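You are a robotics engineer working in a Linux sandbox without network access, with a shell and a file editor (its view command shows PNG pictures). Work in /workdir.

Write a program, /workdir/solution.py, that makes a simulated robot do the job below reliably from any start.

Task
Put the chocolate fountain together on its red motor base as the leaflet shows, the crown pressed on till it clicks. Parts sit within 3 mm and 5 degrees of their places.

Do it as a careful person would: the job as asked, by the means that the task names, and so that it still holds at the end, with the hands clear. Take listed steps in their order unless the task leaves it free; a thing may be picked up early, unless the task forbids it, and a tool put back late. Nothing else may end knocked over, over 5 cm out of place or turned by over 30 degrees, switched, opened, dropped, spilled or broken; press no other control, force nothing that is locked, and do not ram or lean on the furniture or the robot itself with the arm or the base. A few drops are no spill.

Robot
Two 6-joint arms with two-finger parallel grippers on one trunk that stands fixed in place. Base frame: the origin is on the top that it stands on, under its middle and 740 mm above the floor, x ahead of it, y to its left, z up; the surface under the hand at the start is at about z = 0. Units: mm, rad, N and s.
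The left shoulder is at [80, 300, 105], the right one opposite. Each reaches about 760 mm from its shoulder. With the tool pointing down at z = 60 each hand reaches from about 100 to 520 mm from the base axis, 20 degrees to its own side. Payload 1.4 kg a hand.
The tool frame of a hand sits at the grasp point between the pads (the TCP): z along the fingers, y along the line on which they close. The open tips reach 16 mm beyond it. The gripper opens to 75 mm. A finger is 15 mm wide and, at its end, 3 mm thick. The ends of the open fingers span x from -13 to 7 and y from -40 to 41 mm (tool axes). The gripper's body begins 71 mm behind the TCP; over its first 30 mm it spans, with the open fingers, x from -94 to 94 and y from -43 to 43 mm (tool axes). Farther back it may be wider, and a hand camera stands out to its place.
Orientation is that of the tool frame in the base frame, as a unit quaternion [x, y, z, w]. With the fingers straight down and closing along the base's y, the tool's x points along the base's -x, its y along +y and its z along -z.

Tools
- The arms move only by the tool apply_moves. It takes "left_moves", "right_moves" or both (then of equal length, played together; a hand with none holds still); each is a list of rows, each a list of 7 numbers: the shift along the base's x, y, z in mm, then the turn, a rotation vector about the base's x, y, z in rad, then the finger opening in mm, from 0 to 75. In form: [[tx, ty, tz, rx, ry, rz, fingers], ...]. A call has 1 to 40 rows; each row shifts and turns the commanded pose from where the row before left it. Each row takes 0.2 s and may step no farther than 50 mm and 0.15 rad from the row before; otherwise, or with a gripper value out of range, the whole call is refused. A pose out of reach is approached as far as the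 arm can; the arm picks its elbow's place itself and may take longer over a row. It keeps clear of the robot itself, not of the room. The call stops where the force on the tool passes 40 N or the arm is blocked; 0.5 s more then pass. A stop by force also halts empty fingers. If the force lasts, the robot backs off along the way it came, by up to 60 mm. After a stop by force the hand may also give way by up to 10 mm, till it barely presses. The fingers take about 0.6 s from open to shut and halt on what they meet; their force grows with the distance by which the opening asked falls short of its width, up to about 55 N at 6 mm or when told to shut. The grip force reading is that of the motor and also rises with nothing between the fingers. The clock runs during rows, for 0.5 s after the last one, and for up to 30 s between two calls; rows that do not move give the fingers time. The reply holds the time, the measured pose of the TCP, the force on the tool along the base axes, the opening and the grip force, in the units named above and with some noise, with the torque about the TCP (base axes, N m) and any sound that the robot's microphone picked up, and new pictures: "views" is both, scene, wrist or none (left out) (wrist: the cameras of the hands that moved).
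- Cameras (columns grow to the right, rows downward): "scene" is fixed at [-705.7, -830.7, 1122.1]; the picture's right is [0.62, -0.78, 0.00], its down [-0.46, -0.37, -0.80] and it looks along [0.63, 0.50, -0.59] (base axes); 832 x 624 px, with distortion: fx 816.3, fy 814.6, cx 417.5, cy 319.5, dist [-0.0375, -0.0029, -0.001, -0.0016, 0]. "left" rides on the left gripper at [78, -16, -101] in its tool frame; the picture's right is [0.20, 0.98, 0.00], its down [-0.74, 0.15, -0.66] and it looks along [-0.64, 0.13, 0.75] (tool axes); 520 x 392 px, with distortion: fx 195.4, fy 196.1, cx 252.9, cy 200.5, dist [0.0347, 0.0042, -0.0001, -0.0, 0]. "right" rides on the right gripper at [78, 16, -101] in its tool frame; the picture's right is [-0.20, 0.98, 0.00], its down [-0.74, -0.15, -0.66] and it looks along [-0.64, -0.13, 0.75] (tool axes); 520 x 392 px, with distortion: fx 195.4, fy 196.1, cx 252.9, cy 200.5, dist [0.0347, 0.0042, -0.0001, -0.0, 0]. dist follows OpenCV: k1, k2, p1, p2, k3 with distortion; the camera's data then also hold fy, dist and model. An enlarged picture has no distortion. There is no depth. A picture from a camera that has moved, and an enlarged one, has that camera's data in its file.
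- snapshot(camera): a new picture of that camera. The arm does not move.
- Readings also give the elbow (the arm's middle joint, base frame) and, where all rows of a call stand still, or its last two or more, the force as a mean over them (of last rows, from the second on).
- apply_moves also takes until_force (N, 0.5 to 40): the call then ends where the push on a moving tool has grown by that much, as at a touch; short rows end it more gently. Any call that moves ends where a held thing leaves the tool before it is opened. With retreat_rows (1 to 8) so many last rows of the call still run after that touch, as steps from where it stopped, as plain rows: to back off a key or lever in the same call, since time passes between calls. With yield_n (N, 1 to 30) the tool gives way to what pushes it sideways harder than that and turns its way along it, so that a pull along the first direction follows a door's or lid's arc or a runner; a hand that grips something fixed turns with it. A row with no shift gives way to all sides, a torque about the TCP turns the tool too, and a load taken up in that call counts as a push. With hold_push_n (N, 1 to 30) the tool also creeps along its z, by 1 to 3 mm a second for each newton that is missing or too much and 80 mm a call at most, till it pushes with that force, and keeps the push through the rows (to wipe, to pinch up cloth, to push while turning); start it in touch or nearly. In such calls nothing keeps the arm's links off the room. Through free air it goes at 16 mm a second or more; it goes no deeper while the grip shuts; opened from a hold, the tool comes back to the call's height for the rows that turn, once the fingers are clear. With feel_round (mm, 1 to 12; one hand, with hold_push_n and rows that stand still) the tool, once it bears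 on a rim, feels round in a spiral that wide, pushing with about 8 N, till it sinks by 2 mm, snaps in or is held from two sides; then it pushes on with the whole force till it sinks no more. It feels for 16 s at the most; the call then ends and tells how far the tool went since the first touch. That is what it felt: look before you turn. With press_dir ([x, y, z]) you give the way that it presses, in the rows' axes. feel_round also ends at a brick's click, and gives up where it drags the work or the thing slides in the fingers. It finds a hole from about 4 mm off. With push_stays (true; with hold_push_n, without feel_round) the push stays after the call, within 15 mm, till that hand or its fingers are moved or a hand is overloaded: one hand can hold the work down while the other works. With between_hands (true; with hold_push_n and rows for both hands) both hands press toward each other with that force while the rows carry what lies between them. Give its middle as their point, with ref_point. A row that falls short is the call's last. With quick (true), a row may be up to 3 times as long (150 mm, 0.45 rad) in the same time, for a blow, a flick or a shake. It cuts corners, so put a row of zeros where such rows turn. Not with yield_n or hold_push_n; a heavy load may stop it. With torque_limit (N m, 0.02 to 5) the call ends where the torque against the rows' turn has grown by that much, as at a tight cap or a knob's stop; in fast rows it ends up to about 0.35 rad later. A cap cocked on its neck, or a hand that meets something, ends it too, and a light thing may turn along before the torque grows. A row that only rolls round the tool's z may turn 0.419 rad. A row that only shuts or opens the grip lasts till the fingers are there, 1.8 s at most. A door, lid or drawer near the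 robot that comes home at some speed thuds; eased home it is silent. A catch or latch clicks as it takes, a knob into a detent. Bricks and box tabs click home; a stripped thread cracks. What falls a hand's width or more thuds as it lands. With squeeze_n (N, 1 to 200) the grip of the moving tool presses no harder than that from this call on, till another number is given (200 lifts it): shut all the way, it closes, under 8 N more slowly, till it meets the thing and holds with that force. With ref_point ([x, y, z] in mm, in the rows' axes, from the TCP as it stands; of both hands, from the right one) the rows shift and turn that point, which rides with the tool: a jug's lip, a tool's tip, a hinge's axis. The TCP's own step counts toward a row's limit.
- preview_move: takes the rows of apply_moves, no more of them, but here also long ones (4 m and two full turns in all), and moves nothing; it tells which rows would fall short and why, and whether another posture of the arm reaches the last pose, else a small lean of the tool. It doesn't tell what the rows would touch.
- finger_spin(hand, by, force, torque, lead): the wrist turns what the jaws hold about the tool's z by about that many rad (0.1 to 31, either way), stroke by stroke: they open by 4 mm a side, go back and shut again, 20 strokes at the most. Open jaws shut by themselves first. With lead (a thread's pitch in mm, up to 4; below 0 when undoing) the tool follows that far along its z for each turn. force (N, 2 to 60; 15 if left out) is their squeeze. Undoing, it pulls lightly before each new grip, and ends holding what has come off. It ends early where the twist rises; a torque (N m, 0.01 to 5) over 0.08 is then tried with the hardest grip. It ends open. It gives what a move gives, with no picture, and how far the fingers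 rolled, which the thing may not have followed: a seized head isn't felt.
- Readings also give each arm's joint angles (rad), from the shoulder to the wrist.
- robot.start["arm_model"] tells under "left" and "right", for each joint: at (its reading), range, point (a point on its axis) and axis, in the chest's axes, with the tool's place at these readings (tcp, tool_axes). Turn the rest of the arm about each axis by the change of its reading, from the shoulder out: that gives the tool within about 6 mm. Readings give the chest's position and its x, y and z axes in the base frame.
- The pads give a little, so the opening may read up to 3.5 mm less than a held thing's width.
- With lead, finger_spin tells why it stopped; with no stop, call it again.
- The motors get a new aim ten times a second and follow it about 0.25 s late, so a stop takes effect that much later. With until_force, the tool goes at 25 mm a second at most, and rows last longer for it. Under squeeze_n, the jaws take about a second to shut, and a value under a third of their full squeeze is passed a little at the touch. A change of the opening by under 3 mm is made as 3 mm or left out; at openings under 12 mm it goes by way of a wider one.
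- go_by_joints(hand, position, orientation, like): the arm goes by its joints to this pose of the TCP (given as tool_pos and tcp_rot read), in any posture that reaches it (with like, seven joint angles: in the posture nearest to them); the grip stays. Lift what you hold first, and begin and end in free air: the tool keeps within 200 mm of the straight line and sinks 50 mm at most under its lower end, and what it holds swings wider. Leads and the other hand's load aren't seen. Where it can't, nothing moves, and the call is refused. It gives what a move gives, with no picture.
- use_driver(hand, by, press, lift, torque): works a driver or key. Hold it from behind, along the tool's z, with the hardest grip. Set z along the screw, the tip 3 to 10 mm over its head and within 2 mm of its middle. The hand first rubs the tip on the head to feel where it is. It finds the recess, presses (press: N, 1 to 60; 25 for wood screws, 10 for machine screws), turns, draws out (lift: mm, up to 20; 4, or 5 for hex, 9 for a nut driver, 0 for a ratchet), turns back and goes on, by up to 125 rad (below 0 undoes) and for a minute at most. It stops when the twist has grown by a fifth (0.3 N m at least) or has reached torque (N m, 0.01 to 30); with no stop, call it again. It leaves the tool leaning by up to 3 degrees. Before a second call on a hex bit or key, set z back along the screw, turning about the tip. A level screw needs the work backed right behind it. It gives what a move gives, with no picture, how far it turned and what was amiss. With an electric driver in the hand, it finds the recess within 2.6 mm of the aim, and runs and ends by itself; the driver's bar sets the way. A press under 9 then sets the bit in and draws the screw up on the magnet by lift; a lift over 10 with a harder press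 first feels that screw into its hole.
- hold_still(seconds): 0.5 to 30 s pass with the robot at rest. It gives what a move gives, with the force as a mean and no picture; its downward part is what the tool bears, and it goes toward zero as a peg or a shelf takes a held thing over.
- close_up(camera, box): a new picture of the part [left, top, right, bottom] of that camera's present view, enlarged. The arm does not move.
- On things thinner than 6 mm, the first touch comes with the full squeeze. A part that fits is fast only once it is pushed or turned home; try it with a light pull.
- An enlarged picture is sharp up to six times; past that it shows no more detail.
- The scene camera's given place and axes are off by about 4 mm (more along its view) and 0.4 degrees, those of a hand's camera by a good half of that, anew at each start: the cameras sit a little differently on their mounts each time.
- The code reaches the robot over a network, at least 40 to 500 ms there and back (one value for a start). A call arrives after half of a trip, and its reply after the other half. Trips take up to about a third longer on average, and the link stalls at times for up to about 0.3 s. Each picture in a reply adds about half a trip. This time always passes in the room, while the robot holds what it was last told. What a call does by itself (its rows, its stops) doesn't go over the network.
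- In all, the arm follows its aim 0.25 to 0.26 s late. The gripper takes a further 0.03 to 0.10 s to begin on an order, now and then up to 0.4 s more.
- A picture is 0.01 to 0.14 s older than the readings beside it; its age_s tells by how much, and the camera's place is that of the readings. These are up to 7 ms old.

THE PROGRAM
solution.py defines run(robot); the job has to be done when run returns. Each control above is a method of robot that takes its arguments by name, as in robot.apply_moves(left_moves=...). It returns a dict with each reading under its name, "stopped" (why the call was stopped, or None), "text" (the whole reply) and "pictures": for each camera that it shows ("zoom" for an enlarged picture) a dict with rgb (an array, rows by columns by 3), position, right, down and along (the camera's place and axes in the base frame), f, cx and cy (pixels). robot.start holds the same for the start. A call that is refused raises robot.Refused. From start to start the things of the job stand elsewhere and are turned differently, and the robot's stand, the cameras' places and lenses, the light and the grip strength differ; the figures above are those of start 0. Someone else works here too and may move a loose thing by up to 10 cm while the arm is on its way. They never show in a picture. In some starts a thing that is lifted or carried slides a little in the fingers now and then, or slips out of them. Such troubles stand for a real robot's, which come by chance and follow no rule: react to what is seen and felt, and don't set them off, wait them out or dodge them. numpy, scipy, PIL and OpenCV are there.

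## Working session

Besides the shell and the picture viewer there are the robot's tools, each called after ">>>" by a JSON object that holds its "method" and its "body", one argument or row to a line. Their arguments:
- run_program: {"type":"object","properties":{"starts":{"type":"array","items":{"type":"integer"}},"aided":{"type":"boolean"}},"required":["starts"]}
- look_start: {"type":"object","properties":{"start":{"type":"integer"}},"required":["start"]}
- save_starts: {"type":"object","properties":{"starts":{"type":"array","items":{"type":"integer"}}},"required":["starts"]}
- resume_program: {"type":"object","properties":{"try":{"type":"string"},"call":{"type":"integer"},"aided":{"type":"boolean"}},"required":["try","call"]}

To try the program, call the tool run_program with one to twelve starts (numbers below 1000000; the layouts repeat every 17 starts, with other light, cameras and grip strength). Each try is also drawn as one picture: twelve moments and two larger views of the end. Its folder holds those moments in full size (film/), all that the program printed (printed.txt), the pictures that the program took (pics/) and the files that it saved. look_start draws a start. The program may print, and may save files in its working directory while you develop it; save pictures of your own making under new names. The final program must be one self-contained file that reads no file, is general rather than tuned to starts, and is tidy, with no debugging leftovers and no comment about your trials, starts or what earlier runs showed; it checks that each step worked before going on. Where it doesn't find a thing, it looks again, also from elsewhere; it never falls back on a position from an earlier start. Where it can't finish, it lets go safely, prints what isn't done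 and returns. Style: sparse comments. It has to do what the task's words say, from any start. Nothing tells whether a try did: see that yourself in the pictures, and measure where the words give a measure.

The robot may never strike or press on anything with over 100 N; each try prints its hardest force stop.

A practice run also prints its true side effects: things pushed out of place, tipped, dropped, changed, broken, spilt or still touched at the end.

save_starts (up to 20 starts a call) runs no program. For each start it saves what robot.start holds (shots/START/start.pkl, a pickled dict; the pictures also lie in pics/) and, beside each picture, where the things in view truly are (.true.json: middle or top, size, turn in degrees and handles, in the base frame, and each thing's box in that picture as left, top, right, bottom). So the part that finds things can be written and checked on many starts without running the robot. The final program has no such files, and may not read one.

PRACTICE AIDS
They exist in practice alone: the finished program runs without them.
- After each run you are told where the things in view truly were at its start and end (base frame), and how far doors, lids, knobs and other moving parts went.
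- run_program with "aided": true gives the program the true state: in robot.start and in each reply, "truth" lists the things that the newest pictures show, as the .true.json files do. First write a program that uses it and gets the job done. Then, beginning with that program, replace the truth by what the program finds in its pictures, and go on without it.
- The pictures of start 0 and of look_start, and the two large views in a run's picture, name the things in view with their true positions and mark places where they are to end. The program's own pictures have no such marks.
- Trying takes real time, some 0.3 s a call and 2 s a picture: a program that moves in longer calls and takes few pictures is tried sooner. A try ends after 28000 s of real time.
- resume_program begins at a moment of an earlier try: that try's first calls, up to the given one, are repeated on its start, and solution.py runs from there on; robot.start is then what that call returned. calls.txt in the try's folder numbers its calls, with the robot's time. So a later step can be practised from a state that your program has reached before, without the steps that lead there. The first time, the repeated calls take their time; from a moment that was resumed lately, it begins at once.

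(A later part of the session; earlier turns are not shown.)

```bash
cd /workdir; cat src/l_job.py
```

```text
# Where to aim after each miss at a gate: across the arm's plane, in units of the gate's room.
SIDESTEPS = (0, 0, 1.2, -1.2, 0, 2.2, -2.2)


def stations(camera, target):
    """Places from where a hand's camera sees a target, the tool poses for them, and how well each frames it."""
    heading, distance, dip, skew, lift, roll = combinations(np.arange(24) * np.pi / 12, [190, 225, 270, 340, 440],
                                                            rad([12, 24, 36]), rad([0, -28, 28]), rad([0, 18]),
                                                            rad([0, -50, 50, -95, 95]))
    ways = polar(heading) * np.cos(dip)[:, None] - np.outer(np.sin(dip), UP)
    eyes = target - distance[:, None] * ways
    R = hand_rotation(heading + skew, rad(73) - dip + lift) @ about(about(EY, rad(-17)) @ UP, roll)
    x, y, z = camera.axes @ apply(R.transpose(0, 2, 1), ways).T
    framing = np.clip((1.05 - np.abs(x / z)) / 0.7, 0, 1) * np.clip((0.9 + y / z) / 0.4, 0, 1) * (y / z < -0.2)
    return eyes, eyes - R @ camera.pivot, R, framing * np.cos(dip)


class Job(Handler):
    """Builds the fountain."""
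    ATTEMPTS = 15

    def __init__(self, robot):
        super().__init__(robot)
        self.clicked, self.unseen, self.outposts = False, 0, []

    def placings(self, load, R):
        """For each of the tool's axes R: its way down onto the fountain."""
        step = STEPS[load.name]
        P, R = pose_for(load, self.parts[step.support].body.foot, UP, R)
        return P[:, None] + np.outer(np.linspace(step.hover + 12, step.seat, 4), UP), R

    def best_placing(self, arm, part, load, grip):
        lines, R = self.placings(load, hand_rotation(HEADINGS, np.arccos(-load.axis[2])))
        merit = self.space(arm, [part], self.stack[0].body.foot).merit(lines, R[:, None], grip.open)
        return merit.max(), R[merit.argmax()]

    def finishes(self, part):
        """The arms and grips that can put a part on, with their merits."""
        options = [(self.best_placing(arm, part, grip.load, grip)[0] * 0.9 ** rank * self.whim(), arm, grip)
                   for arm in self.arms for rank, grip in enumerate(STEPS[part.name].grips)]
        return [option for option in options if option[0] > 0]

    def fetch(self, part):
        """Gets a part into a hand that can put it on, if need be by way of another place."""
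        for last in (False, False, True):
            finishes = self.finishes(part)
            options = [(merit * self.best_grasp(self.around(arm, part), part.body, grip)[0], arm, grip)
                       for merit, arm, grip in finishes]
            merit, arm, grip = max(options, key=lambda option: option[0], default=(0, None, None))
            if merit > (0 if last or part.on else 0.22 * max(finishes, key=lambda f: f[0], default=[1])[0]):
                self.take(arm, part, grip)
                return arm
            if last or part.on:
                break
            self.relay(part, finishes)
            self.rest()
        raise Trouble("no hand can both take the %s and put it on" % part.name)

    def rest(self):
        for arm in sorted(self.arms, key=lambda arm: norm(level(arm.pose()[0] - self.stack[0].guess.foot))
                          if self.stack[0].guess else 0):
            if not arm.load:
                self.park(arm)

    def watch(self, worker, postures, target):
        """Brings the free hand to where its camera adds most to what the other cameras see of a place."""
        arm, posture = self.other(worker), postures[len(postures) // 3]
        eyes, P, R, framing = stations(arm.camera, target)
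        goals = arm.solve(P, R)[0]
        merit = self.space(arm, postures=list(postures)).merit(P[:, None], R[:, None], 75) * framing
        points = target + np.array([20 * polar(a) + z * UP for a in (0.0, 2.1, 4.2) for z in (-30, -10, 10)])
        blockers = [MAST, *worker.blockers(posture)]

        def clear(eye, hiders):
            return 1 - np.any([b.blocks(points, eye) for b in hiders], 0).mean()

        def sight(eye):
            return np.eye(3) - np.outer(unit(target - eye), unit(target - eye))

        known = np.diag([0.01, 0.01, 0.15]) + sum(0.5 * sight(eye) for eye in self.outposts[-1:])
        if worker.load and worker.load.name != "auger":
            p, axes = worker.pose(posture)
            known += sight(p + axes @ worker.camera.pivot)
        scene = self.scene.aim().eye
        for i in np.flatnonzero(merit > 0):
            free = clear(eyes[i], blockers)
            info = known + free * min(225 / norm(target - eyes[i]), 0.95) ** 2 * sight(eyes[i])
            info += 0.3 * clear(scene, [*blockers, Balls(*arm.balls(goals[i], 75))]) ** 2 * sight(scene)
            merit[i] *= self.whim() * free / np.trace(np.linalg.inv(info)[:2, :2]) ** 0.8
        for i in np.argsort(-merit)[:4]:
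            if merit[i] > 0 and self.space(arm).route(goals[i], 75) is not None:
                arm.width = 75
                self.travel(arm, goals[i])
                self.outposts += [eyes[i]] * bool(worker.load)
                return [arm.camera]
        return []

    def offset(self, part):
        """A part's height on its support, its sideways error where it goes in, and its lean."""
        step = STEPS[part.name]
        body, support = part.body, self.parts[step.support].body
        height = (body.foot - support.foot) @ support.axis
        probe = step.mouth + max(step.gates[-1][0] - height, 0) * (part.name == "auger")
        return height, level(body.at(probe) - support.at(height + probe)), norm(body.axis - support.axis)

    def observe(self, cameras, part, near=False):
        support = self.parts[STEPS[part.name].support]
        part.loosen(0.3)
        support.rock()
        focus = support.body.at(support.body.shape.height) if near and part.name == "auger" else None
        there, held = zip(*(self.look(camera, support, part, focus=focus) for camera in cameras))
        self.unseen = 0 if any(held) else self.unseen + (False in held)
        if self.unseen > 2:
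            raise Trouble("the %s has shifted in the fingers" % part.name)
        return any(there)

    def split(self, arm, v):
        """A level vector's shares along and across an arm's plane."""
        return (v @ about(UP, arm.q[0]))[:2]

    def shift(self, arm, height, along=0.0, across=0.0, straighten=False, free=True):
        """Takes the load to a height, and along and across the arm's plane, with as few joints as will do."""
        (p, R), body, now = arm.pose(), arm.load.body, self.offset(arm.load)[0]
        centre, ahead = body.at(STEPS[body.name].mouth), polar(arm.q[0])
        side, lean = np.cross(UP, ahead), swing(body.axis, UP)
        turn = about(UP, across / ((centre - arm.chain.foot) @ ahead)) @ rot(lean if straighten else side * (lean @ side))
        goal = centre + along * ahead + across * side + (height - now) * UP
        arm.glide(goal + turn @ (p - centre), turn @ R, stride=5, free=free)

    def probe(self, arm, cameras, gate):
        """Lowers the load past an edge; tells whether it got through or came to rest on it."""
        part = arm.load
        for depth in STEPS[part.name].depths:
            self.shift(arm, gate - depth, free=False)
            self.trace(part, -gate)
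            if self.offset(part)[0] < gate - depth + 4:
                self.observe(cameras, part, True)
            height, error, _ = self.offset(part)
            if height > gate - depth + 4 or norm(error) > 8:
                break
        else:
            return True
        if part.name == "auger" and abs(height - gate) < 6:
            # Resting on the rim fixes the height, and with it the depth along the camera's line of sight.
            row = shifted(part.body.foot)[2] @ (part.jacobian() - self.parts["tower"].jacobian())
            self.belief.learn(row, gate - height, 0.5)
        return False

    def pass_gate(self, arm, cameras, gate, room):
        """Lines the load up just above an edge and lowers it past; returns whether it got through."""
        part, step = arm.load, STEPS[arm.load.name]
        aim, misses, tries = np.array([-0.4, 0]), 0, 0
        for i in range(45):
            self.observe(cameras, part, i % 4 > 0)
            height, error, _ = self.offset(part)
            if height < gate - step.depths[-1] + 4:
                if norm(error) > 8:
                    raise Trouble("the %s went past the fountain" % part.name)
                return True
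            along, across = self.split(arm, error) - aim
            allowed = (0.55 * room + 0.04 * misses) * (1 + 0.1 * tries)
            upright = norm(level(part.body.axis)) < 0.02 + 0.002 * tries
            self.trace(part, gate)
            if height > gate + 3 + 3 * room or abs(across) > allowed or abs(along) > allowed + 0.4 or not upright:
                self.shift(arm, max(gate + 2.5, height - 30), -along, -across * (abs(across) > allowed), not upright)
                tries += 1
                continue
            if self.probe(arm, cameras, gate):
                return True
            if step.guided and gate == step.gates[-1][0]:
                return False
            if misses == len(SIDESTEPS):
                break
            slide = self.split(arm, self.offset(part)[1])[0]
            aim = np.array([-np.sign(slide) * (0.9, 0.3, 1.4, -0.3)[misses % 4], min(room, 1.8) * SIDESTEPS[misses]])
            misses, tries = misses + 1, 0
            self.shift(arm, gate + 2.5, aim[0] - slide)
        raise Trouble("the %s would not go on" % part.name)

    def sink(self, arm, cameras):
        """Lowers the auger down the tower, keeping it in the middle."""
        part = arm.load
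        for _ in range(10):
            goal = self.offset(part)[0] - 25
            if goal < PIN + 8:
                return
            self.shift(arm, goal, free=False)
            self.observe(cameras, part)
            height, error, _ = self.offset(part)
            self.trace(part, 1)
            stuck = height > goal + 10
            self.shift(arm, height + (8 if stuck else -5), *self.split(arm, -error), norm(level(part.body.axis)) > 0.015)
        raise Trouble("the auger sticks in the tower")

    def find_pin(self, arm, cameras):
        """Dabs the auger about inside the tower until its socket sinks over the drive pin."""
        part = arm.load
        for i in range(30):
            if i % 6 == 0:
                self.observe(cameras, part)
            aim = self.stack[0].body.foot + 0.6 * np.sqrt(i) * polar(2.4 * i)
            askew = norm(level(part.body.axis)) > 0.012
            self.shift(arm, PIN + 3, *self.split(arm, aim - part.body.foot), askew, free=False)
            self.shift(arm, PIN - 8, free=False)
            self.trace(part, i)
            if self.offset(part)[0] < PIN - 4:
                self.observe(cameras, part)
                if self.offset(part)[0] < PIN - 3.5:
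                    return
        raise Trouble("the auger would not go on its pin")

    def over_fountain(self, part, reach):
        height, error, _ = self.offset(part)
        return norm(error) < reach and height < STEPS[part.name].hover + 8

    def put_on(self, arm):
        part, step = arm.load, STEPS[arm.load.name]
        support, R, threaded = self.parts[step.support], arm.pose()[1], self.over_fountain(part, 12)
        if not threaded:
            merit, R = self.best_placing(arm, part, part.local, arm.grip)
            if merit <= 0:
                raise Trouble("the %s cannot be brought over the fountain" % part.name)
        lines, R = self.placings(part.local, R[None])
        postures = arm.solve(lines[0], np.repeat(R, lines.shape[1], 0))[0]
        if not threaded:
            self.travel(arm, postures[0])
        cameras = self.watch(arm, postures, support.body.at(step.gates[0][0] + step.mouth)) + [arm.camera, self.scene]
        self.unseen = 0
        self.stack[0].loosen(1.5)
        if not any([self.observe(cameras, part) for _ in range(2)]):
            raise Lost(self.stack[0])
        if not threaded:
            arm.glide(*pose_for(part.local, support.body.at(step.hover), UP, R[0]))
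        if all(self.pass_gate(arm, cameras, *gate) for gate in step.gates):
            if part.name == "auger":
                self.sink(arm, cameras)
                self.checkpoint("pin")
                self.find_pin(arm, cameras)
            self.shift(arm, step.stop, free=False)
        self.trace(part, 0)
        return cameras

    def press(self, arm):
        """Presses the crown down harder and harder until it clicks."""
        self.checkpoint("press")
        arm.fingers(0, squeeze_n=200)
        rest = arm.command
        for force in (4, 8, 12, 16, 20, 24, 28, 31, 34, 37):
            if not self.snapped(arm):
                arm.push(rest, arm.load.body.middle, force)
                self.trace(arm.load, force)
        arm.push(rest, arm.load.body.middle, 0)

    def snapped(self, arm):
        self.clicked = self.clicked or "snap" in arm.heard or "click" in arm.heard
        return self.clicked

    def inspect(self, part, cameras):
        """Tells whether a part is in its place on the fountain, or None if it is not on it at all."""
        step, support = STEPS[part.name], self.parts[STEPS[part.name].support]
        part.put(Body(part.name, step.seat * UP), Part.SEATED, 1.5, support)
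        support.rock()
        for camera in cameras:
            self.look(camera, support, doubts=(0,))
        choices = [Body(part.name, support.body.at(height), support.body.axis) for height in step.rests]
        best, views = self.likeliest(part, cameras, choices)
        if best is None:
            return None
        part.put(Body(part.name, step.rests[best] * UP), Part.ASKEW, 1.0 if part.name == "auger" else 1.5, support)
        for camera, view in views:
            self.measure(camera, view, part, (0, 2.5))
        self.trace(part, -1)
        height, error, lean = self.offset(part)
        if abs(height - step.seat) > 2.8 or norm(error) > 6 or lean > 0.075:
            return False
        part.put(Body(part.name, step.seat * UP), Part.SEATED, 1.5, support)
        for camera, view in views:
            self.measure(camera, view, part, (0,))
        return True

    def search(self, part):
        """Looks for a part on the fountain, then on the table; tells whether it is in its place."""
        step, foot = STEPS[part.name], self.stack[0].body.foot
        idle = max(self.arms, key=lambda arm: abs(norm(arm.chain.foot - foot) - 480))
        cameras = self.watch(idle, [idle.q], self.parts[step.support].body.at(step.gates[-1][0] + step.mouth))
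        placed = self.inspect(part, cameras + [self.scene])
        if placed is None and not self.find([part]):
            self.stack[0].lost = bool(self.stack[1:])
            raise Trouble("the %s is nowhere to be seen" % part.name)
        return placed

    def attempt(self, part):
        """One go at a part; it returns only with the part in its place."""
        step = STEPS[part.name]
        arm = next((arm for arm in self.arms if arm.load), None)
        if arm is None:
            if self.stack[0].lost and not self.find_fountain():
                raise Trouble("the motor base is nowhere to be seen")
            if not part.lost and not part.on and self.look(self.scene, part)[0] is False:
                part.lost = True
            if part.lost and self.search(part) and (part.name != "crown" or self.clicked):
                return
            self.rest()
            arm = self.fetch(part)
            arm.heard = ""
        cameras = self.put_on(arm)
        if part.name == "crown":
            self.press(arm)
        part.put(Body(part.name, step.seat * UP), Part.SEATED, 1.5, self.parts[step.support])
        self.let_go(arm)
        if not self.inspect(part, cameras) or part.name == "crown" and not self.snapped(arm):
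            raise Lost(part)

    def unload(self, arm, firm):
        """Leaves the load on the fountain if it is far enough on, or else sets it down beside it."""
        part, step = arm.load, STEPS[arm.load.name]
        height = self.offset(part)[0]
        far_on = step.rests[-1] + (3 if part.name == "auger" else -3) if firm else step.gates[0][0] + 3
        if self.over_fountain(part, 12) and height < far_on:
            self.snapped(arm)
            part.put(Body(part.name, height * UP), Part.ASKEW, 1.5, self.parts[step.support])
            part.lost = True
            return self.let_go(arm)
        if self.over_fountain(part, 45):
            self.shift(arm, step.hover + 15, free=False)
        self.put_aside(arm)

    def recover(self, trouble):
        """Empties the hands and takes them out of the way; a part that is lined up and firmly held may stay."""
        self.setbacks += 1
        if isinstance(trouble, Lost):
            trouble.part.lost = True
        stay = trouble and self.setbacks % 3 and not self.stack[0].lost
        for arm in self.arms:
            firm = arm.load and self.check_load(arm)
            if arm.load:
                if not (stay and firm and self.over_fountain(arm.load, 12)):
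                    self.unload(arm, firm)
            elif arm.width < 75:
                arm.fingers(max(arm.width, arm.grip.open))
                self.withdraw(arm)
                arm.width = 75
        self.rest()

    def install(self, part):
        self.setbacks, self.outposts, trouble = 0, [], None
        for _ in range(self.ATTEMPTS):
            try:
                if trouble:
                    self.recover(trouble)
                if part not in self.stack:
                    self.attempt(part)
                    self.stack.append(part)
                return self.rest()
            except Trouble as new:
                trouble = new
            self.note("TROUBLE", trouble)
        raise trouble

    def give_up(self):
        for _ in range(3):
            try:
                return self.recover(None)
            except (Trouble, self.robot.Refused):
                pass

    def survey(self):
        self.rise()
        self.find(list(self.parts.values()), first=True)
        corners = [arm.chain.foot for arm in self.arms] + [point for part in self.known() for point in part.body.cloud(25)]
        self.borders = ConvexHull(np.array(corners)[:, :2]).equations

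    def trace(self, *a):
        pass

    def note(self, *a):
        pass

    def checkpoint(self, tag):
        pass
```

```bash
cd /workdir; cat src/a_base.py src/b_shapes.py src/c_kin.py
```

```text
"""Assembles the chocolate fountain: basin, tower, three tiers, auger, crown."""
import contextlib
import functools

import cv2
import numpy as np
from scipy.linalg import block_diag
from scipy.sparse.csgraph import dijkstra
from scipy.spatial import ConvexHull, KDTree
from scipy.spatial.transform import Rotation

EX, EY, UP = np.eye(3)
FLIP = np.diag([-1.0, 1.0, -1.0])
RNG = np.random.default_rng(0)
norm = np.linalg.norm
rad = np.radians


class Trouble(Exception):
    """A step did not work out."""


class Lost(Trouble):
    """A part has to be looked for again."""

    def __init__(self, part):
        super().__init__("the %s is not where it should be" % part.name)
        self.part = part


def unit(v):
    return v / np.maximum(norm(v, axis=-1, keepdims=True), 1e-12)


def rot(w):
    w = np.asarray(w, float)
    return Rotation.from_rotvec(w.reshape(-1, 3)).as_matrix().reshape(w.shape[:-1] + (3, 3))


def rotvec(R):
    return Rotation.from_matrix(R).as_rotvec()


def about(axis, angle):
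    return rot(np.multiply.outer(angle, axis))


def apply(R, v):
    return np.einsum("...ij,...j->...i", R, v)


def swing(a, b):
    """Rotation vector of the shortest turn from direction a to direction b."""
    c = np.cross(a, b)
    return unit(c) * np.arctan2(norm(c, axis=-1), (a * b).sum(-1))[..., None]


def level(v):
    return np.asarray(v, float) * [1, 1, 0]


def bearing(v):
    return np.arctan2(v[..., 1], v[..., 0])


def polar(angle):
    return np.stack([np.cos(angle), np.sin(angle), np.zeros_like(angle)], -1)


def combinations(*values):
    return [grid.ravel() for grid in np.meshgrid(*values, indexing="ij")]


def shifted(point):
    """Turns a twist (shift, turn) about the origin into the same twist about a point."""
    A = np.eye(6)
    A[:3, 3:] = np.cross(np.eye(3), point).T
    return A


def hand_rotation(heading, tilt):
    """Tool axes with the fingers leaning from straight down towards a heading."""
    return about(UP, heading) @ about(EY, -np.asarray(tilt)) @ FLIP


class Shape:
    """A turned part: its section as (radius, height), anticlockwise.
    A third entry marks a crisp edge (1), or the start of a ribbed stretch that has an outline only from afar (2)."""

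    def __init__(self, *section):
        self.rz = np.array([v[:2] for v in section], float)
        self.crisp, self.ribbed = (np.array([v[2:] == (mark,) for v in section]) for mark in (1, 2))
        self.step = np.roll(self.rz, -1, 0) - self.rz
        self.normal = unit(self.step[:, ::-1] * [1, -1])
        self.radius, self.height = self.rz.max(0)

    @functools.cache
    def cloud(self, spacing):
        """Points all over the surface."""
        rings = []
        for start, step in zip(self.rz, self.step):
            for r, z in np.linspace(start, start + step, int(norm(step) / spacing) + 1, endpoint=False):
                if all(np.hypot(r - a, z - b) > spacing / 3 for a, b in rings):
                    rings.append((r, z))
        return np.vstack([r * polar(np.linspace(0, 2 * np.pi, int(7 * r / spacing) + 2)[1:]) + z * UP for r, z in rings])

    def contour(self, rho, h, spacing):
        """Points, tangents and outward directions of the edges seen from (rho, 0, h)."""
        rows = []
        for i, (r, z) in enumerate(self.rz):
            before, after = self.normal[i - 1], self.normal[i]
            if self.ribbed[i] and spacing < 2.5:
                continue
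            if r > 0:
                n = max(int(2 * np.pi * r / spacing), 12)
                phi = (np.arange(n) + 0.5) * 2 * np.pi / n
                f0, f1 = (m[0] * (rho * np.cos(phi) - r) + m[1] * (h - z) > 0 for m in (before, after))
                phi = phi[(f0 != f1) | (f0 & self.crisp[i])]
                rows.append(np.broadcast_arrays(r, z, phi, 0, 1, 0, *unit(before + after)))
            length = norm(self.step[i])
            if after[0] > 0.05 and length > 3:
                cos = (r - after[1] * (h - z) / after[0]) / rho
                if abs(cos) < 0.97:
                    n = max(int(length / spacing), 1)
                    rr, zz = (self.rz[i] + np.outer((np.arange(n) + 0.5) / n, self.step[i])).T
                    dr, dz = self.step[i] / length
                    for phi in (np.arccos(cos), -np.arccos(cos)):
                        rows.append(np.broadcast_arrays(rr, zz, phi, dr, 0, dz, *after))
        r, z, phi, tr, tp, tz, nr, nz = np.hstack([np.array(row, float) for row in rows])
        c, s = np.cos(phi), np.sin(phi)
        return (np.c_[r * c, r * s, z], np.c_[tr * c - tp * s, tr * s + tp * c, tz], np.c_[nr * c, nr * s, nz])

    def blocks(self, X, D):
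        """Which of the sight lines X + t D (0 < t < 1) meet the part."""
        (nr, nz), c = self.normal.T, (self.normal * self.rz).sum(1)
        dd, xd, xx = ((a[:, :2] * b[:, :2]).sum(1)[:, None] for a, b in ((D, D), (X, D), (X, X)))
        u, v = c - nz * X[:, 2:], -nz * D[:, 2:]
        A, B, C = nr ** 2 * dd - v * v, nr ** 2 * xd - u * v, nr ** 2 * xx - u * u
        root = np.sqrt(np.maximum(B * B - A * C, 0))
        hit = np.zeros(len(X), bool)
        for t in (-B + root, -B - root):
            t = t / np.where(np.abs(A) < 1e-9, 1e-9, A)
            r = np.sqrt(np.maximum(dd * t * t + 2 * xd * t + xx, 0)) - self.rz[:, 0]
            z = X[:, 2:] + t * D[:, 2:] - self.rz[:, 1]
            s = (r * self.step[:, 0] + z * self.step[:, 1]) / (self.step ** 2).sum(1)
            hit |= ((t > 0) & (t < 1) & (s >= 0) & (s <= 1) & (np.abs(r * nr + z * nz) < 0.02)).any(1)
        return hit


def tier_shape(bore, *dome):
    return Shape(*dome, (bore + 2.5, 21.1, 1), (bore + 2.5, 33.05, 1), (bore, 33.05, 1), (bore, 18.55, 1),
                 (dome[-1][0] - 1, dome[-1][1] - 2), (dome[0][0] - 2, 0))


SHAPES = {
    "base": Shape((0, 0), (66, 0), (66, 3.2), (70, 3.2), (74, 11.5), (66, 62), (61.4, 66), (7.9, 66, 1), (7.9, 86.5),
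                  (6.7, 88), (4, 88, 1), (4, 99.8), (2.6, 101), (0, 101)),
    "basin": Shape((8.6, 0, 1), (62, 0), (70.8, 5.2), (83.3, 32.5), (87, 35.4), (87, 36.1, 1), (81.4, 34.6, 1),
                   (70.5, 8.3, 1), (12.8, 2.1, 1), (12.8, 18.1, 1), (11.8, 19.1, 1), (8.6, 19.1, 1)),
    "tower": Shape((13.3, 0, 1), (24.5, 0, 1), (24.5, 61.7, 1), (22, 61.7), (22, 93.7, 1), (19.5, 93.7),
                   (19.5, 123.75, 1), (17, 123.75), (17, 154, 1), (13.3, 154, 1)),
    "large": tier_shape(22.5, (60, 0, 1), (58, 8.15, 1), (42, 17)),
    "medium": tier_shape(20, (49, 0, 1), (47.6, 6.2), (36.6, 17.6)),
    "small": tier_shape(17.5, (38, 0, 1), (36, 7.5), (29.8, 17.3)),
    "auger": Shape((4.8, 0, 1), (11.35, 0, 1), (11.35, 16, 2), (10.8, 20, 2), (10.8, 117, 2), (6, 124), (6, 160, 1),
                   (0, 160), (0, 14), (4.8, 14)),
    "crown": Shape((18.35, 0, 1), (20, 0, 1), (20, 19.8, 1), (17.3, 19.8, 1), (16.4, 18.9, 1), (16.4, 12.2),
                   (8.1, 12.2, 1), (8.1, 9.6, 1), (17.5, 9.6), (17.5, 0.9, 1)),
}
# The parts that can lie on their side, and the height of their axis then.
SIDES = dict(auger=11.3, tower=23.5, crown=20)


class Body:
    """A part in space: the middle of its underside and the direction of its axis."""

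    def __init__(self, name, foot, axis=UP):
        self.name, self.shape = name, SHAPES[name]
        self.foot, self.axis = np.array(foot, float), unit(np.array(axis, float))

    def at(self, height):
        return self.foot + height * self.axis

    @property
    def middle(self):
        return self.at(self.shape.height / 2)

    @property
    def lying(self):
        return abs(self.axis[2]) < 0.7

    def moved(self, R=np.eye(3), shift=0.0, pivot=0.0):
        return Body(self.name, R @ (self.foot - pivot) + pivot + shift, R @ self.axis)

    def frame(self, eye):
        side = unit(np.cross(self.axis, eye - self.foot + 1e-6))
        return np.array([np.cross(side, self.axis), side, self.axis])

    def cloud(self, spacing):
        return self.shape.cloud(spacing) @ self.frame(self.foot + [1, 2, 3]) + self.foot

    def contour(self, eye, spacing):
        F = self.frame(eye)
        rho, _, h = F @ (eye - self.foot)
        points, tangents, outward = self.shape.contour(rho, h, spacing)
        return points @ F + self.foot, tangents @ F, outward @ F

    def blocks(self, X, eye):
        F = self.frame(eye)
        return self.shape.blocks((X - self.foot) @ F.T, (eye - X) @ F.T)


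def resting(name, place, axis=UP):
    """A part on the table with its middle over a place: on an end or on its side, whichever is nearer the axis."""
    half = SHAPES[name].height / 2
    axis, height = (unit(level(axis)), SIDES[name]) if abs(axis[2]) < 0.7 else (np.sign(axis[2]) * UP, half)
    return Body(name, level(place) + height * UP - half * axis, axis)


class Hull:
    """A convex piece of the robot that may hide things."""

    def __init__(self, corners):
        self.planes = ConvexHull(corners).equations

    def blocks(self, X, eye):
        n, c = self.planes[:, :3], self.planes[:, 3]
        rate = (eye - X) @ n.T
        t = -(X @ n.T + c) / np.where(np.abs(rate) < 1e-9, 1e-9, rate)
        return np.where(rate < 0, t, 0).max(1, initial=0) < np.where(rate >= 0, t, 1).min(1, initial=1)


class Balls:
    def __init__(self, centres, radii):
        self.centres, self.radii = centres, radii

    def blocks(self, X, eye):
        d, c = X - eye, self.centres - eye
        dd, dc, cc = (d * d).sum(1)[:, None], d @ c.T, (c * c).sum(1)
        t = np.clip(dc / dd, 0, 1)
        return ((cc - 2 * t * dc + t * t * dd < self.radii ** 2) & (cc > self.radii ** 2)).any(1)


class Chain:
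    """Kinematics of one arm; angles count from upper arm upright, forearm ahead, fingers down."""
    UPPER = np.array([0, 0, 264.0])
    FORE = np.array([245.0, 0, 60])
    WRIST = np.array([0, 0, -74.0])
    TOOL = np.array([44.0, 0, 166.3])
    SHOULDER = np.array([20.0, 0, 105])
    ZERO = np.array([0, 0, 1, 1, 1, 0]) * np.pi / 2
    USED = [0, 1, 3, 4, 5, 6]

    def __init__(self, model):
        self.foot = level(model["point"][0])
        s = np.sign(model["axis"][0][2])
        self.sign = np.array([s, 1, 1, 1, -s, -s])
        ends = np.array([self.angles(e) for e in np.array(model["range"]).T])
        self.low, self.high = ends.min(0), ends.max(0)

    def angles(self, reading):
        return self.sign * (np.asarray(reading)[self.USED] - self.ZERO)

    def links(self, q):
        """Shoulder, elbow, wrist, roll centre, TCP and the tool's axes."""
        q = np.asarray(q)
        R = about(UP, q[..., 0])
        points = [self.foot + R @ self.SHOULDER]
        for i, link in enumerate((self.UPPER, self.FORE, self.WRIST)):
            R = R @ about(EY, q[..., i + 1])
            points.append(points[-1] + R @ link)
        R = R @ about(EX, q[..., 4]) @ about(UP, q[..., 5]) @ FLIP
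        return points + [points[-1] + R @ self.TOOL, R]

    def forward(self, q):
        return self.links(q)[-2:]

    def screws(self, q):
        """The twist that each joint gives the hand, and the lever of the hand's weight about it."""
        shoulder, elbow, wrist, centre, _, R = self.links(q)
        plane = about(UP, q[..., 0])
        pitch = plane[..., 1]
        side = (plane @ about(EY, q[..., 1:4].sum(-1)))[..., 0]
        axes = np.stack(np.broadcast_arrays(UP, pitch, pitch, pitch, side, -R[..., 2]), -2)
        points = np.stack(np.broadcast_arrays(self.foot, shoulder, elbow, wrist, centre, centre), -2)
        weight = (centre + 80 * R[..., 2])[..., None, :]
        lever = (np.cross(weight - points, -UP) * axes).sum(-1) / 1000
        return np.concatenate([np.cross(points, axes), axes], -1), lever

    def inverse(self, p, R):
        """Joint angles for TCP poses, and how far they stay from the joints' and the reach's limits."""
        w = p - R @ self.TOOL - self.foot
        yaw = np.arctan2(w[..., 1], w[..., 0])
        M = about(UP, -yaw) @ R @ FLIP
        pitch = np.arctan2(M[..., 0, 2], M[..., 2, 2])
        out = np.hypot(w[..., 0], w[..., 1])
        x = out - self.SHOULDER[0] - self.WRIST[2] * np.sin(pitch)
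        z = w[..., 2] - self.SHOULDER[2] - self.WRIST[2] * np.cos(pitch)
        a, b, d = norm(self.UPPER), norm(self.FORE), np.hypot(x, z)
        bend = np.arccos(np.clip((d * d - a * a - b * b) / (2 * a * b), -1, 1))
        q2 = np.arctan2(x, z) - np.arctan2(b * np.sin(bend), a + b * np.cos(bend))
        q3 = bend - np.arctan2(self.FORE[0], self.FORE[2])
        q = np.stack([yaw, q2, q3, pitch - q2 - q3, -np.arcsin(np.clip(M[..., 1, 2], -1, 1)),
                      np.arctan2(M[..., 1, 0], M[..., 1, 1])], -1)
        room = np.minimum(q - self.low, self.high - q).min(-1)
        return q, np.minimum.reduce([room, (bend - 0.4) / 2, (out - 60) / 200])
```

```bash
cd /workdir; cat src/d_vision.py src/e_belief.py
```

```text
class View:
    """A picture with its camera and the things that may block its sight."""
    BINS = 8

    def __init__(self, picture, blockers=()):
        self.rgb = np.asarray(picture["rgb"])
        self.eye = np.array(picture["position"], float)
        self.axes = np.array([picture[k] for k in ("right", "down", "along")], float)
        self.f = np.array([picture["f"], picture.get("fy", picture["f"])], float)
        self.centre = np.array([picture["cx"], picture["cy"]], float)
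        self.dist = np.array(picture.get("dist", np.zeros(5)), float)
        self.size = np.array(self.rgb.shape[1::-1])
        self.image = (255 * (self.rgb / 255.0) ** 0.7).astype(np.float32)
        self.blockers = list(blockers)
        self.maps = {}

    def project(self, P):
        c = (P - self.eye) @ self.axes.T
        xy = np.clip(c[..., :2] / np.maximum(c[..., 2:], 1e-6), -2, 2)
        x, y = xy[..., 0], xy[..., 1]
        k1, k2, p1, p2, k3 = self.dist
        r2 = x * x + y * y
        g = 1 + r2 * (k1 + r2 * (k2 + r2 * k3))
        uv = np.stack([x * g + 2 * p1 * x * y + p2 * (r2 + 2 * x * x), y * g + p1 * (r2 + 2 * y * y) + 2 * p2 * x * y], -1)
        return np.where(c[..., 2:] > 1, uv * self.f + self.centre, -1e4)

    def inside(self, uv, border=3):
        return ((uv > border) & (uv < self.size - 1 - border)).all(-1)

    def sees(self, P, others=()):
        seen = self.inside(self.project(P))
        for b in [*self.blockers, *others]:
            if seen.any():
                seen[seen] = ~b.blocks(P[seen], self.eye)
        return seen

    def scale(self, point):
        """Pixels per millimetre at a point."""
        return self.f[0] / max((point - self.eye) @ self.axes[2], 20)

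    def sample(self, image, uv):
        flat = uv.reshape(-1, uv.shape[-2], 2).astype(np.float32)
        out = cv2.remap(image, flat[..., 0], flat[..., 1], cv2.INTER_LINEAR, borderMode=cv2.BORDER_REPLICATE)
        return out.reshape(uv.shape[:-1] + image.shape[2:])

    def lookup(self, mask, P):
        """Which points fall on a mask's pixels."""
        uv = self.project(P)
        inside = self.inside(uv)
        u, v = np.moveaxis(np.rint(uv).astype(int) * inside[..., None], -1, 0)
        return inside & (mask[v, u] > 0)

    def edge_map(self, tolerance):
        """For each direction, how near a pixel lies to an edge of that direction, less what is usual around it."""
        if "thin" not in self.maps:
            smooth = cv2.GaussianBlur(self.image, (0, 0), 0.8)
            gx, gy = (cv2.Sobel(smooth, -1, *d) / 8 for d in ((1, 0), (0, 1)))
            xx, xy, yy = (gx * gx).mean(2), (gx * gy).mean(2), (gy * gy).mean(2)
            angle, power = np.arctan2(2 * xy, xx - yy) / 2, np.hypot(2 * xy, xx - yy)
            grid = np.mgrid[:self.size[1], :self.size[0]][::-1].transpose(1, 2, 0)
            step = np.stack([np.cos(angle), np.sin(angle)], -1)
            ridge = power >= np.maximum(self.sample(power, grid + step), self.sample(power, grid - step))
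            strength = ridge * power / (power + 16)
            self.maps["thin"] = [(strength * np.cos(angle - k * np.pi / self.BINS) ** 8).astype(np.float32)
                                 for k in range(self.BINS)]
        if tolerance not in self.maps:
            layers = []
            for thin in self.maps["thin"]:
                near = cv2.GaussianBlur(cv2.dilate(thin, np.ones((tolerance + 1,) * 2)), (0, 0), 0.4 * tolerance)
                layers.append(near - 0.7 * cv2.blur(near, (6 * tolerance + 1,) * 2))
            self.maps[tolerance] = np.array(layers)
        return self.maps[tolerance]

    def edge_score(self, uv, normals, tolerance):
        k = np.round(np.arctan2(normals[:, 1], normals[:, 0]) * self.BINS / np.pi).astype(int) % self.BINS
        u, v = (np.clip(np.rint(uv[..., i]).astype(int), 0, self.size[i] - 1) for i in (0, 1))
        return self.edge_map(tolerance)[k, v, u] * self.inside(uv, 1)


class Outline:
    """The visible edges of some bodies in a view, and how they shift as the bodies move about a pivot."""

    def __init__(self, view, bodies, others, pivot, pitch):
        parts = [b.contour(view.eye, pitch / view.scale(b.middle)) for b in bodies]
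        P, T, N = (np.vstack(a) for a in zip(*parts))
        seen = view.sees(P + 0.25 * N, [*bodies, *others])
        self.points, T = P[seen], T[seen]
        self.uv = view.project(self.points)
        slope = np.stack([(view.project(self.points + 0.01 * e) - self.uv) * 100 for e in np.eye(3)], -1)
        self.tangent = unit(apply(slope, T))
        self.normal = self.tangent[:, ::-1] * [1, -1]
        self.motion = np.concatenate([slope, np.cross((self.points - pivot)[:, None], slope)], -1)
        self.across = np.einsum("ni,nij->nj", self.normal, self.motion)

    def edges(self, view, reach):
        """Offsets and strengths of the edges in the picture along each normal."""
        d = np.arange(-reach - 2, reach + 2.1, 0.5)
        uv = self.uv[:, None] + d[:, None] * self.normal[:, None]
        line = sum(view.sample(view.image, uv + t * self.tangent[:, None]) for t in (-1.5, 0, 1.5)) / 3
        line = cv2.GaussianBlur(line, (7, 1), 1.2)
        g = norm(line[:, 2:] - line[:, :-2], axis=2) / np.sqrt(3)
        a, b, c = g[:, :-2], g[:, 1:-1], g[:, 2:]
        offset = d[2:-2] + 0.25 * np.clip((a - c) / np.minimum(a - 2 * b + c, -1e-6), -2, 2)
        shoulder = cv2.dilate(g, np.ones((1, 9)))[:, 1:-1]
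        return offset, ((b >= a) & (b > c) & (b > 0.45 * shoulder)) * b * b / (b * b + 9)


class Match:
    """Bodies fitted to a view: their twist from the guess, its information, and the share of edges found."""

    def __init__(self, guess, pivot, twist, info=None, score=0.0, count=0):
        self.guess, self.pivot, self.twist, self.info, self.score, self.count = guess, pivot, twist, info, score, count
        self.bodies = [self.carry(b) for b in guess]

    def carry(self, body):
        return body.moved(rot(self.twist[3:]), self.twist[:3], self.pivot)


def polish(view, bodies, others, pivot, prior, twist):
    """Pulls the outline onto the nearest edges."""
    for width in (2.5, 1.5, 1.0):
        line = Outline(view, Match(bodies, pivot, twist).bodies, others, pivot + twist[:3], 3.0)
        if len(line.uv) < 12:
            return Match(bodies, pivot, twist, np.zeros((6, 6)))
        offset, strength = line.edges(view, 2 * width + 1)
        rows, step = np.arange(len(offset)), np.zeros(6)
        for _ in range(5):
            weights = strength * np.exp(-0.5 * ((offset - (line.across @ step)[:, None]) / (0.7 * width)) ** 2)
            pick = weights.argmax(1)
            weight = weights[rows, pick]
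            info = line.across.T @ (weight[:, None] * line.across) * 0.5
            step = np.linalg.solve(info + prior, line.across.T @ (weight * offset[rows, pick]) * 0.5 - prior @ twist)
        twist = np.r_[twist[:3] + step[:3], rotvec(rot(step[3:]) @ rot(twist[3:]))]
    return Match(bodies, pivot, twist, info, weight.mean(), len(weight))


def fit(view, bodies, spread, others=(), pivot=None):
    """Fits bodies as one rigid thing; spread holds the doubt in their shift and their turn about the pivot."""
    pivot = bodies[0].middle if pivot is None else pivot
    cov = np.diag(np.square(spread)) if np.ndim(spread) == 1 else spread
    prior = np.linalg.inv(cov)
    pitch = max(3.0, max(b.shape.radius * view.scale(b.middle) for b in bodies) / 9)
    line = Outline(view, bodies, others, pivot, pitch)
    if len(line.uv) < 12:
        return Match(bodies, pivot, np.zeros(6), np.zeros((6, 6)))
    extent = np.sqrt(np.einsum("ni,ij,nj->n", line.across, cov, line.across).mean())
    seeds = [np.zeros(6)]
    if extent > 1.5:
        twists = RNG.multivariate_normal(np.zeros(6), cov, 3000)
        stiffness = line.across.T @ line.across / len(line.uv)
        for tolerance in [t for t in (16, 8, 4) if t < extent / 1.5] + [2, 2]:
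            uv = line.uv + (twists @ line.motion.reshape(-1, 6).T).reshape(len(twists), -1, 2)
            score = view.edge_score(uv, line.normal, tolerance).mean(1) - 0.003 * ((twists @ prior) * twists).sum(1)
            best = twists[np.argsort(-score)[:60]]
            jitter = np.linalg.inv(stiffness / (0.45 * tolerance) ** 2 + 4 * prior)
            twists = np.vstack([best, np.repeat(best, 20, 0) + RNG.multivariate_normal(np.zeros(6), jitter, 1200)])
        seeds = [best[0]]
        for t in best:
            if len(seeds) < 3 and all((t - s) @ stiffness @ (t - s) > 4 for s in seeds):
                seeds.append(t)
        seeds.append(np.zeros(6))
    matches = [polish(view, bodies, others, pivot, prior, s) for s in seeds]
    most = max(m.count for m in matches) or 1
    best = max(matches, key=lambda m: m.score * min(1, 1.3 * m.count / most) - 0.002 * m.twist @ prior @ m.twist)
    return polish(view, bodies, others, pivot, prior, best.twist)


FINGER = np.array([(6, 0, 17), (-9, 0, 17), (6, 4, 17), (-9, 4, 17), (8, -1, -58), (8, 26, -58), (-70, -1, -58),
                   (-70, 26, -58), (8, 24, -42), (-60, 0, -35)], float)
PALM = np.array([(x, y, z) for x in (-94, 10) for y in (-46, 46) for z in (-57, -190)], float)


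def hand_hulls(p, R, opening):
    fingers = [(FINGER + [0, opening / 2, 0]) * [1, s, 1] for s in (1, -1)]
    return [Hull(corners @ R.T + p) for corners in fingers + [PALM]]


class Belief:
    """One Gaussian estimate of the arms' and cameras' errors and of the parts' poses."""

    def __init__(self):
        self.x, self.P, self.slots = np.zeros(0), np.zeros((0, 0)), {}

    def add(self, key, sigmas):
        self.slots[key] = slice(len(self.x), len(self.x) + len(sigmas))
        self.x, self.P = np.r_[self.x, np.zeros(len(sigmas))], block_diag(self.P, np.diag(np.square(sigmas)))

    def __getitem__(self, key):
        return self.x[self.slots[key]]

    def columns(self, key, block):
        J = np.zeros((len(block), len(self.x)))
        J[:, self.slots[key]] = block
        return J

    def loosen(self, key, sigmas):
        self.P[self.slots[key], self.slots[key]] += np.diag(np.square(sigmas))

    def forget(self, key, keep, sigmas):
        """Keeps only a share of what is known of an entry; the rest is zero give or take sigmas."""
        scale = np.ones(len(self.x))
        scale[self.slots[key]] = keep
        self.x, self.P = scale * self.x, scale[:, None] * self.P * scale
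        self.loosen(key, sigmas * np.sqrt(1 - np.square(keep)))

    def learn(self, row, miss, sigma):
        """Takes in that a measure, which goes with row x, is truly greater by miss."""
        gain = self.P @ row / (row @ self.P @ row + sigma ** 2)
        self.x, self.P = self.x + gain * miss, self.P - np.outer(gain, row @ self.P)

    def absorb(self, H, S, match):
        """Takes in a fit that was made with the prior S on the twist H x."""
        gain = self.P @ H.T @ np.linalg.inv(S)
        self.x = self.x + gain @ match.twist
        self.P = self.P - gain @ (S - np.linalg.inv(match.info + np.linalg.inv(S))) @ gain.T
        self.P = (self.P + self.P.T) / 2


class Rider:
    """Something with an uncertain pose that stands on the table or rides on a hand or a part."""

    def __init__(self, belief, name, sigmas, pivot, on=None):
        self.belief, self.name, self.pivot, self.on = belief, name, pivot, on
        belief.add(name, sigmas)

    def carrier(self):
        return self.on.pose() if self.on else (np.zeros(3), np.eye(3))

    def correction(self):
        error = self.belief[self.name]
        E = rot(error[3:])
        return E, self.pivot + error[:3] - E @ self.pivot

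    def jacobian(self):
        p, R = self.carrier()
        pivot = p + R @ (self.pivot + self.belief[self.name][:3])
        J = self.belief.columns(self.name, shifted(-pivot) @ block_diag(R, R))
        return J + self.on.jacobian() if self.on else J


class Part(Rider):
    """A part of the fountain; its freedom says how it can move where it is."""
    STANDING = np.array([1, 1, 0, 0, 0, 0])
    LYING = np.array([1, 1, 0, 0, 0, 0.012])
    TIPPED = np.array([1, 1, 0.1, 0.005, 0.005, 0.012])
    SEATED = np.array([0.35, 0.35, 0.4, 0.002, 0.002, 0])
    ASKEW = np.array([1, 1, 1, 0.02, 0.02, 0.02])
    HELD = np.array([1, 0.5, 1, 0.01, 0.025, 0.01])

    def __init__(self, belief, name):
        super().__init__(belief, name, np.zeros(6), np.zeros(3))
        self.freedom = np.zeros(6)
        self.drop()

    def drop(self):
        self.guess, self.on, self.lost = None, None, True

    def put(self, body, freedom, doubt, on=None):
        """Starts a new estimate; the body is given in the axes of what it rides on."""
        self.belief.forget(self.name, 0, doubt * freedom + ([0.2] * 3 + [0.001] * 3))
        self.guess, self.freedom, self.on, self.lost = body, freedom, on, False
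        self.pivot = np.zeros(3) if freedom is self.HELD else body.foot

    def lay(self, body, doubt):
        freedom = self.STANDING if not body.lying else self.TIPPED if self.name == "tower" else self.LYING
        self.put(resting(self.name, body.middle, body.axis), freedom, doubt)

    def loosen(self, doubt):
        self.belief.loosen(self.name, doubt * self.freedom)

    def rock(self):
        """A seated part may have shifted within its play."""
        if self.freedom is self.SEATED:
            self.belief.forget(self.name, np.array([0.85, 0.85, 1, 0, 0, 0]), self.SEATED)

    @property
    def local(self):
        return self.guess.moved(*self.correction())

    @property
    def body(self):
        p, R = self.carrier()
        return self.local.moved(R, p)

    def pose(self):
        body = self.body
        return body.foot, rot(swing(UP, body.axis))


class Camera(Rider):
    def __init__(self, belief, name, picture, hand=None):
        self.lens = View(picture)
        p, R = hand.chain.forward(hand.q) if hand else (np.zeros(3), np.eye(3))
        self.axes = rot(rotvec(self.lens.axes.T)).T @ R
        sigmas = [1.6] * 3 + [0.004] * 3 if hand else [4] * 3 + [0.006] * 3
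        super().__init__(belief, name, sigmas, (self.lens.eye - p) @ R, hand)

    def aim(self, view=None):
        """Gives a view the camera's present pose."""
        view = view or self.lens
        (p, R), (E, t) = self.carrier(), self.correction()
        view.eye, view.axes = R @ (E @ self.pivot + t) + p, self.axes @ (R @ E).T
        return view

    def read(self, picture):
        """The view in a picture; its camera data are also the finest reading of the arm."""
        view = View(picture)
        if self.on:
            R = rot(rotvec(view.axes.T @ self.axes))
            self.on.note(view.eye - R @ self.pivot, R)
        return self.aim(view)
```

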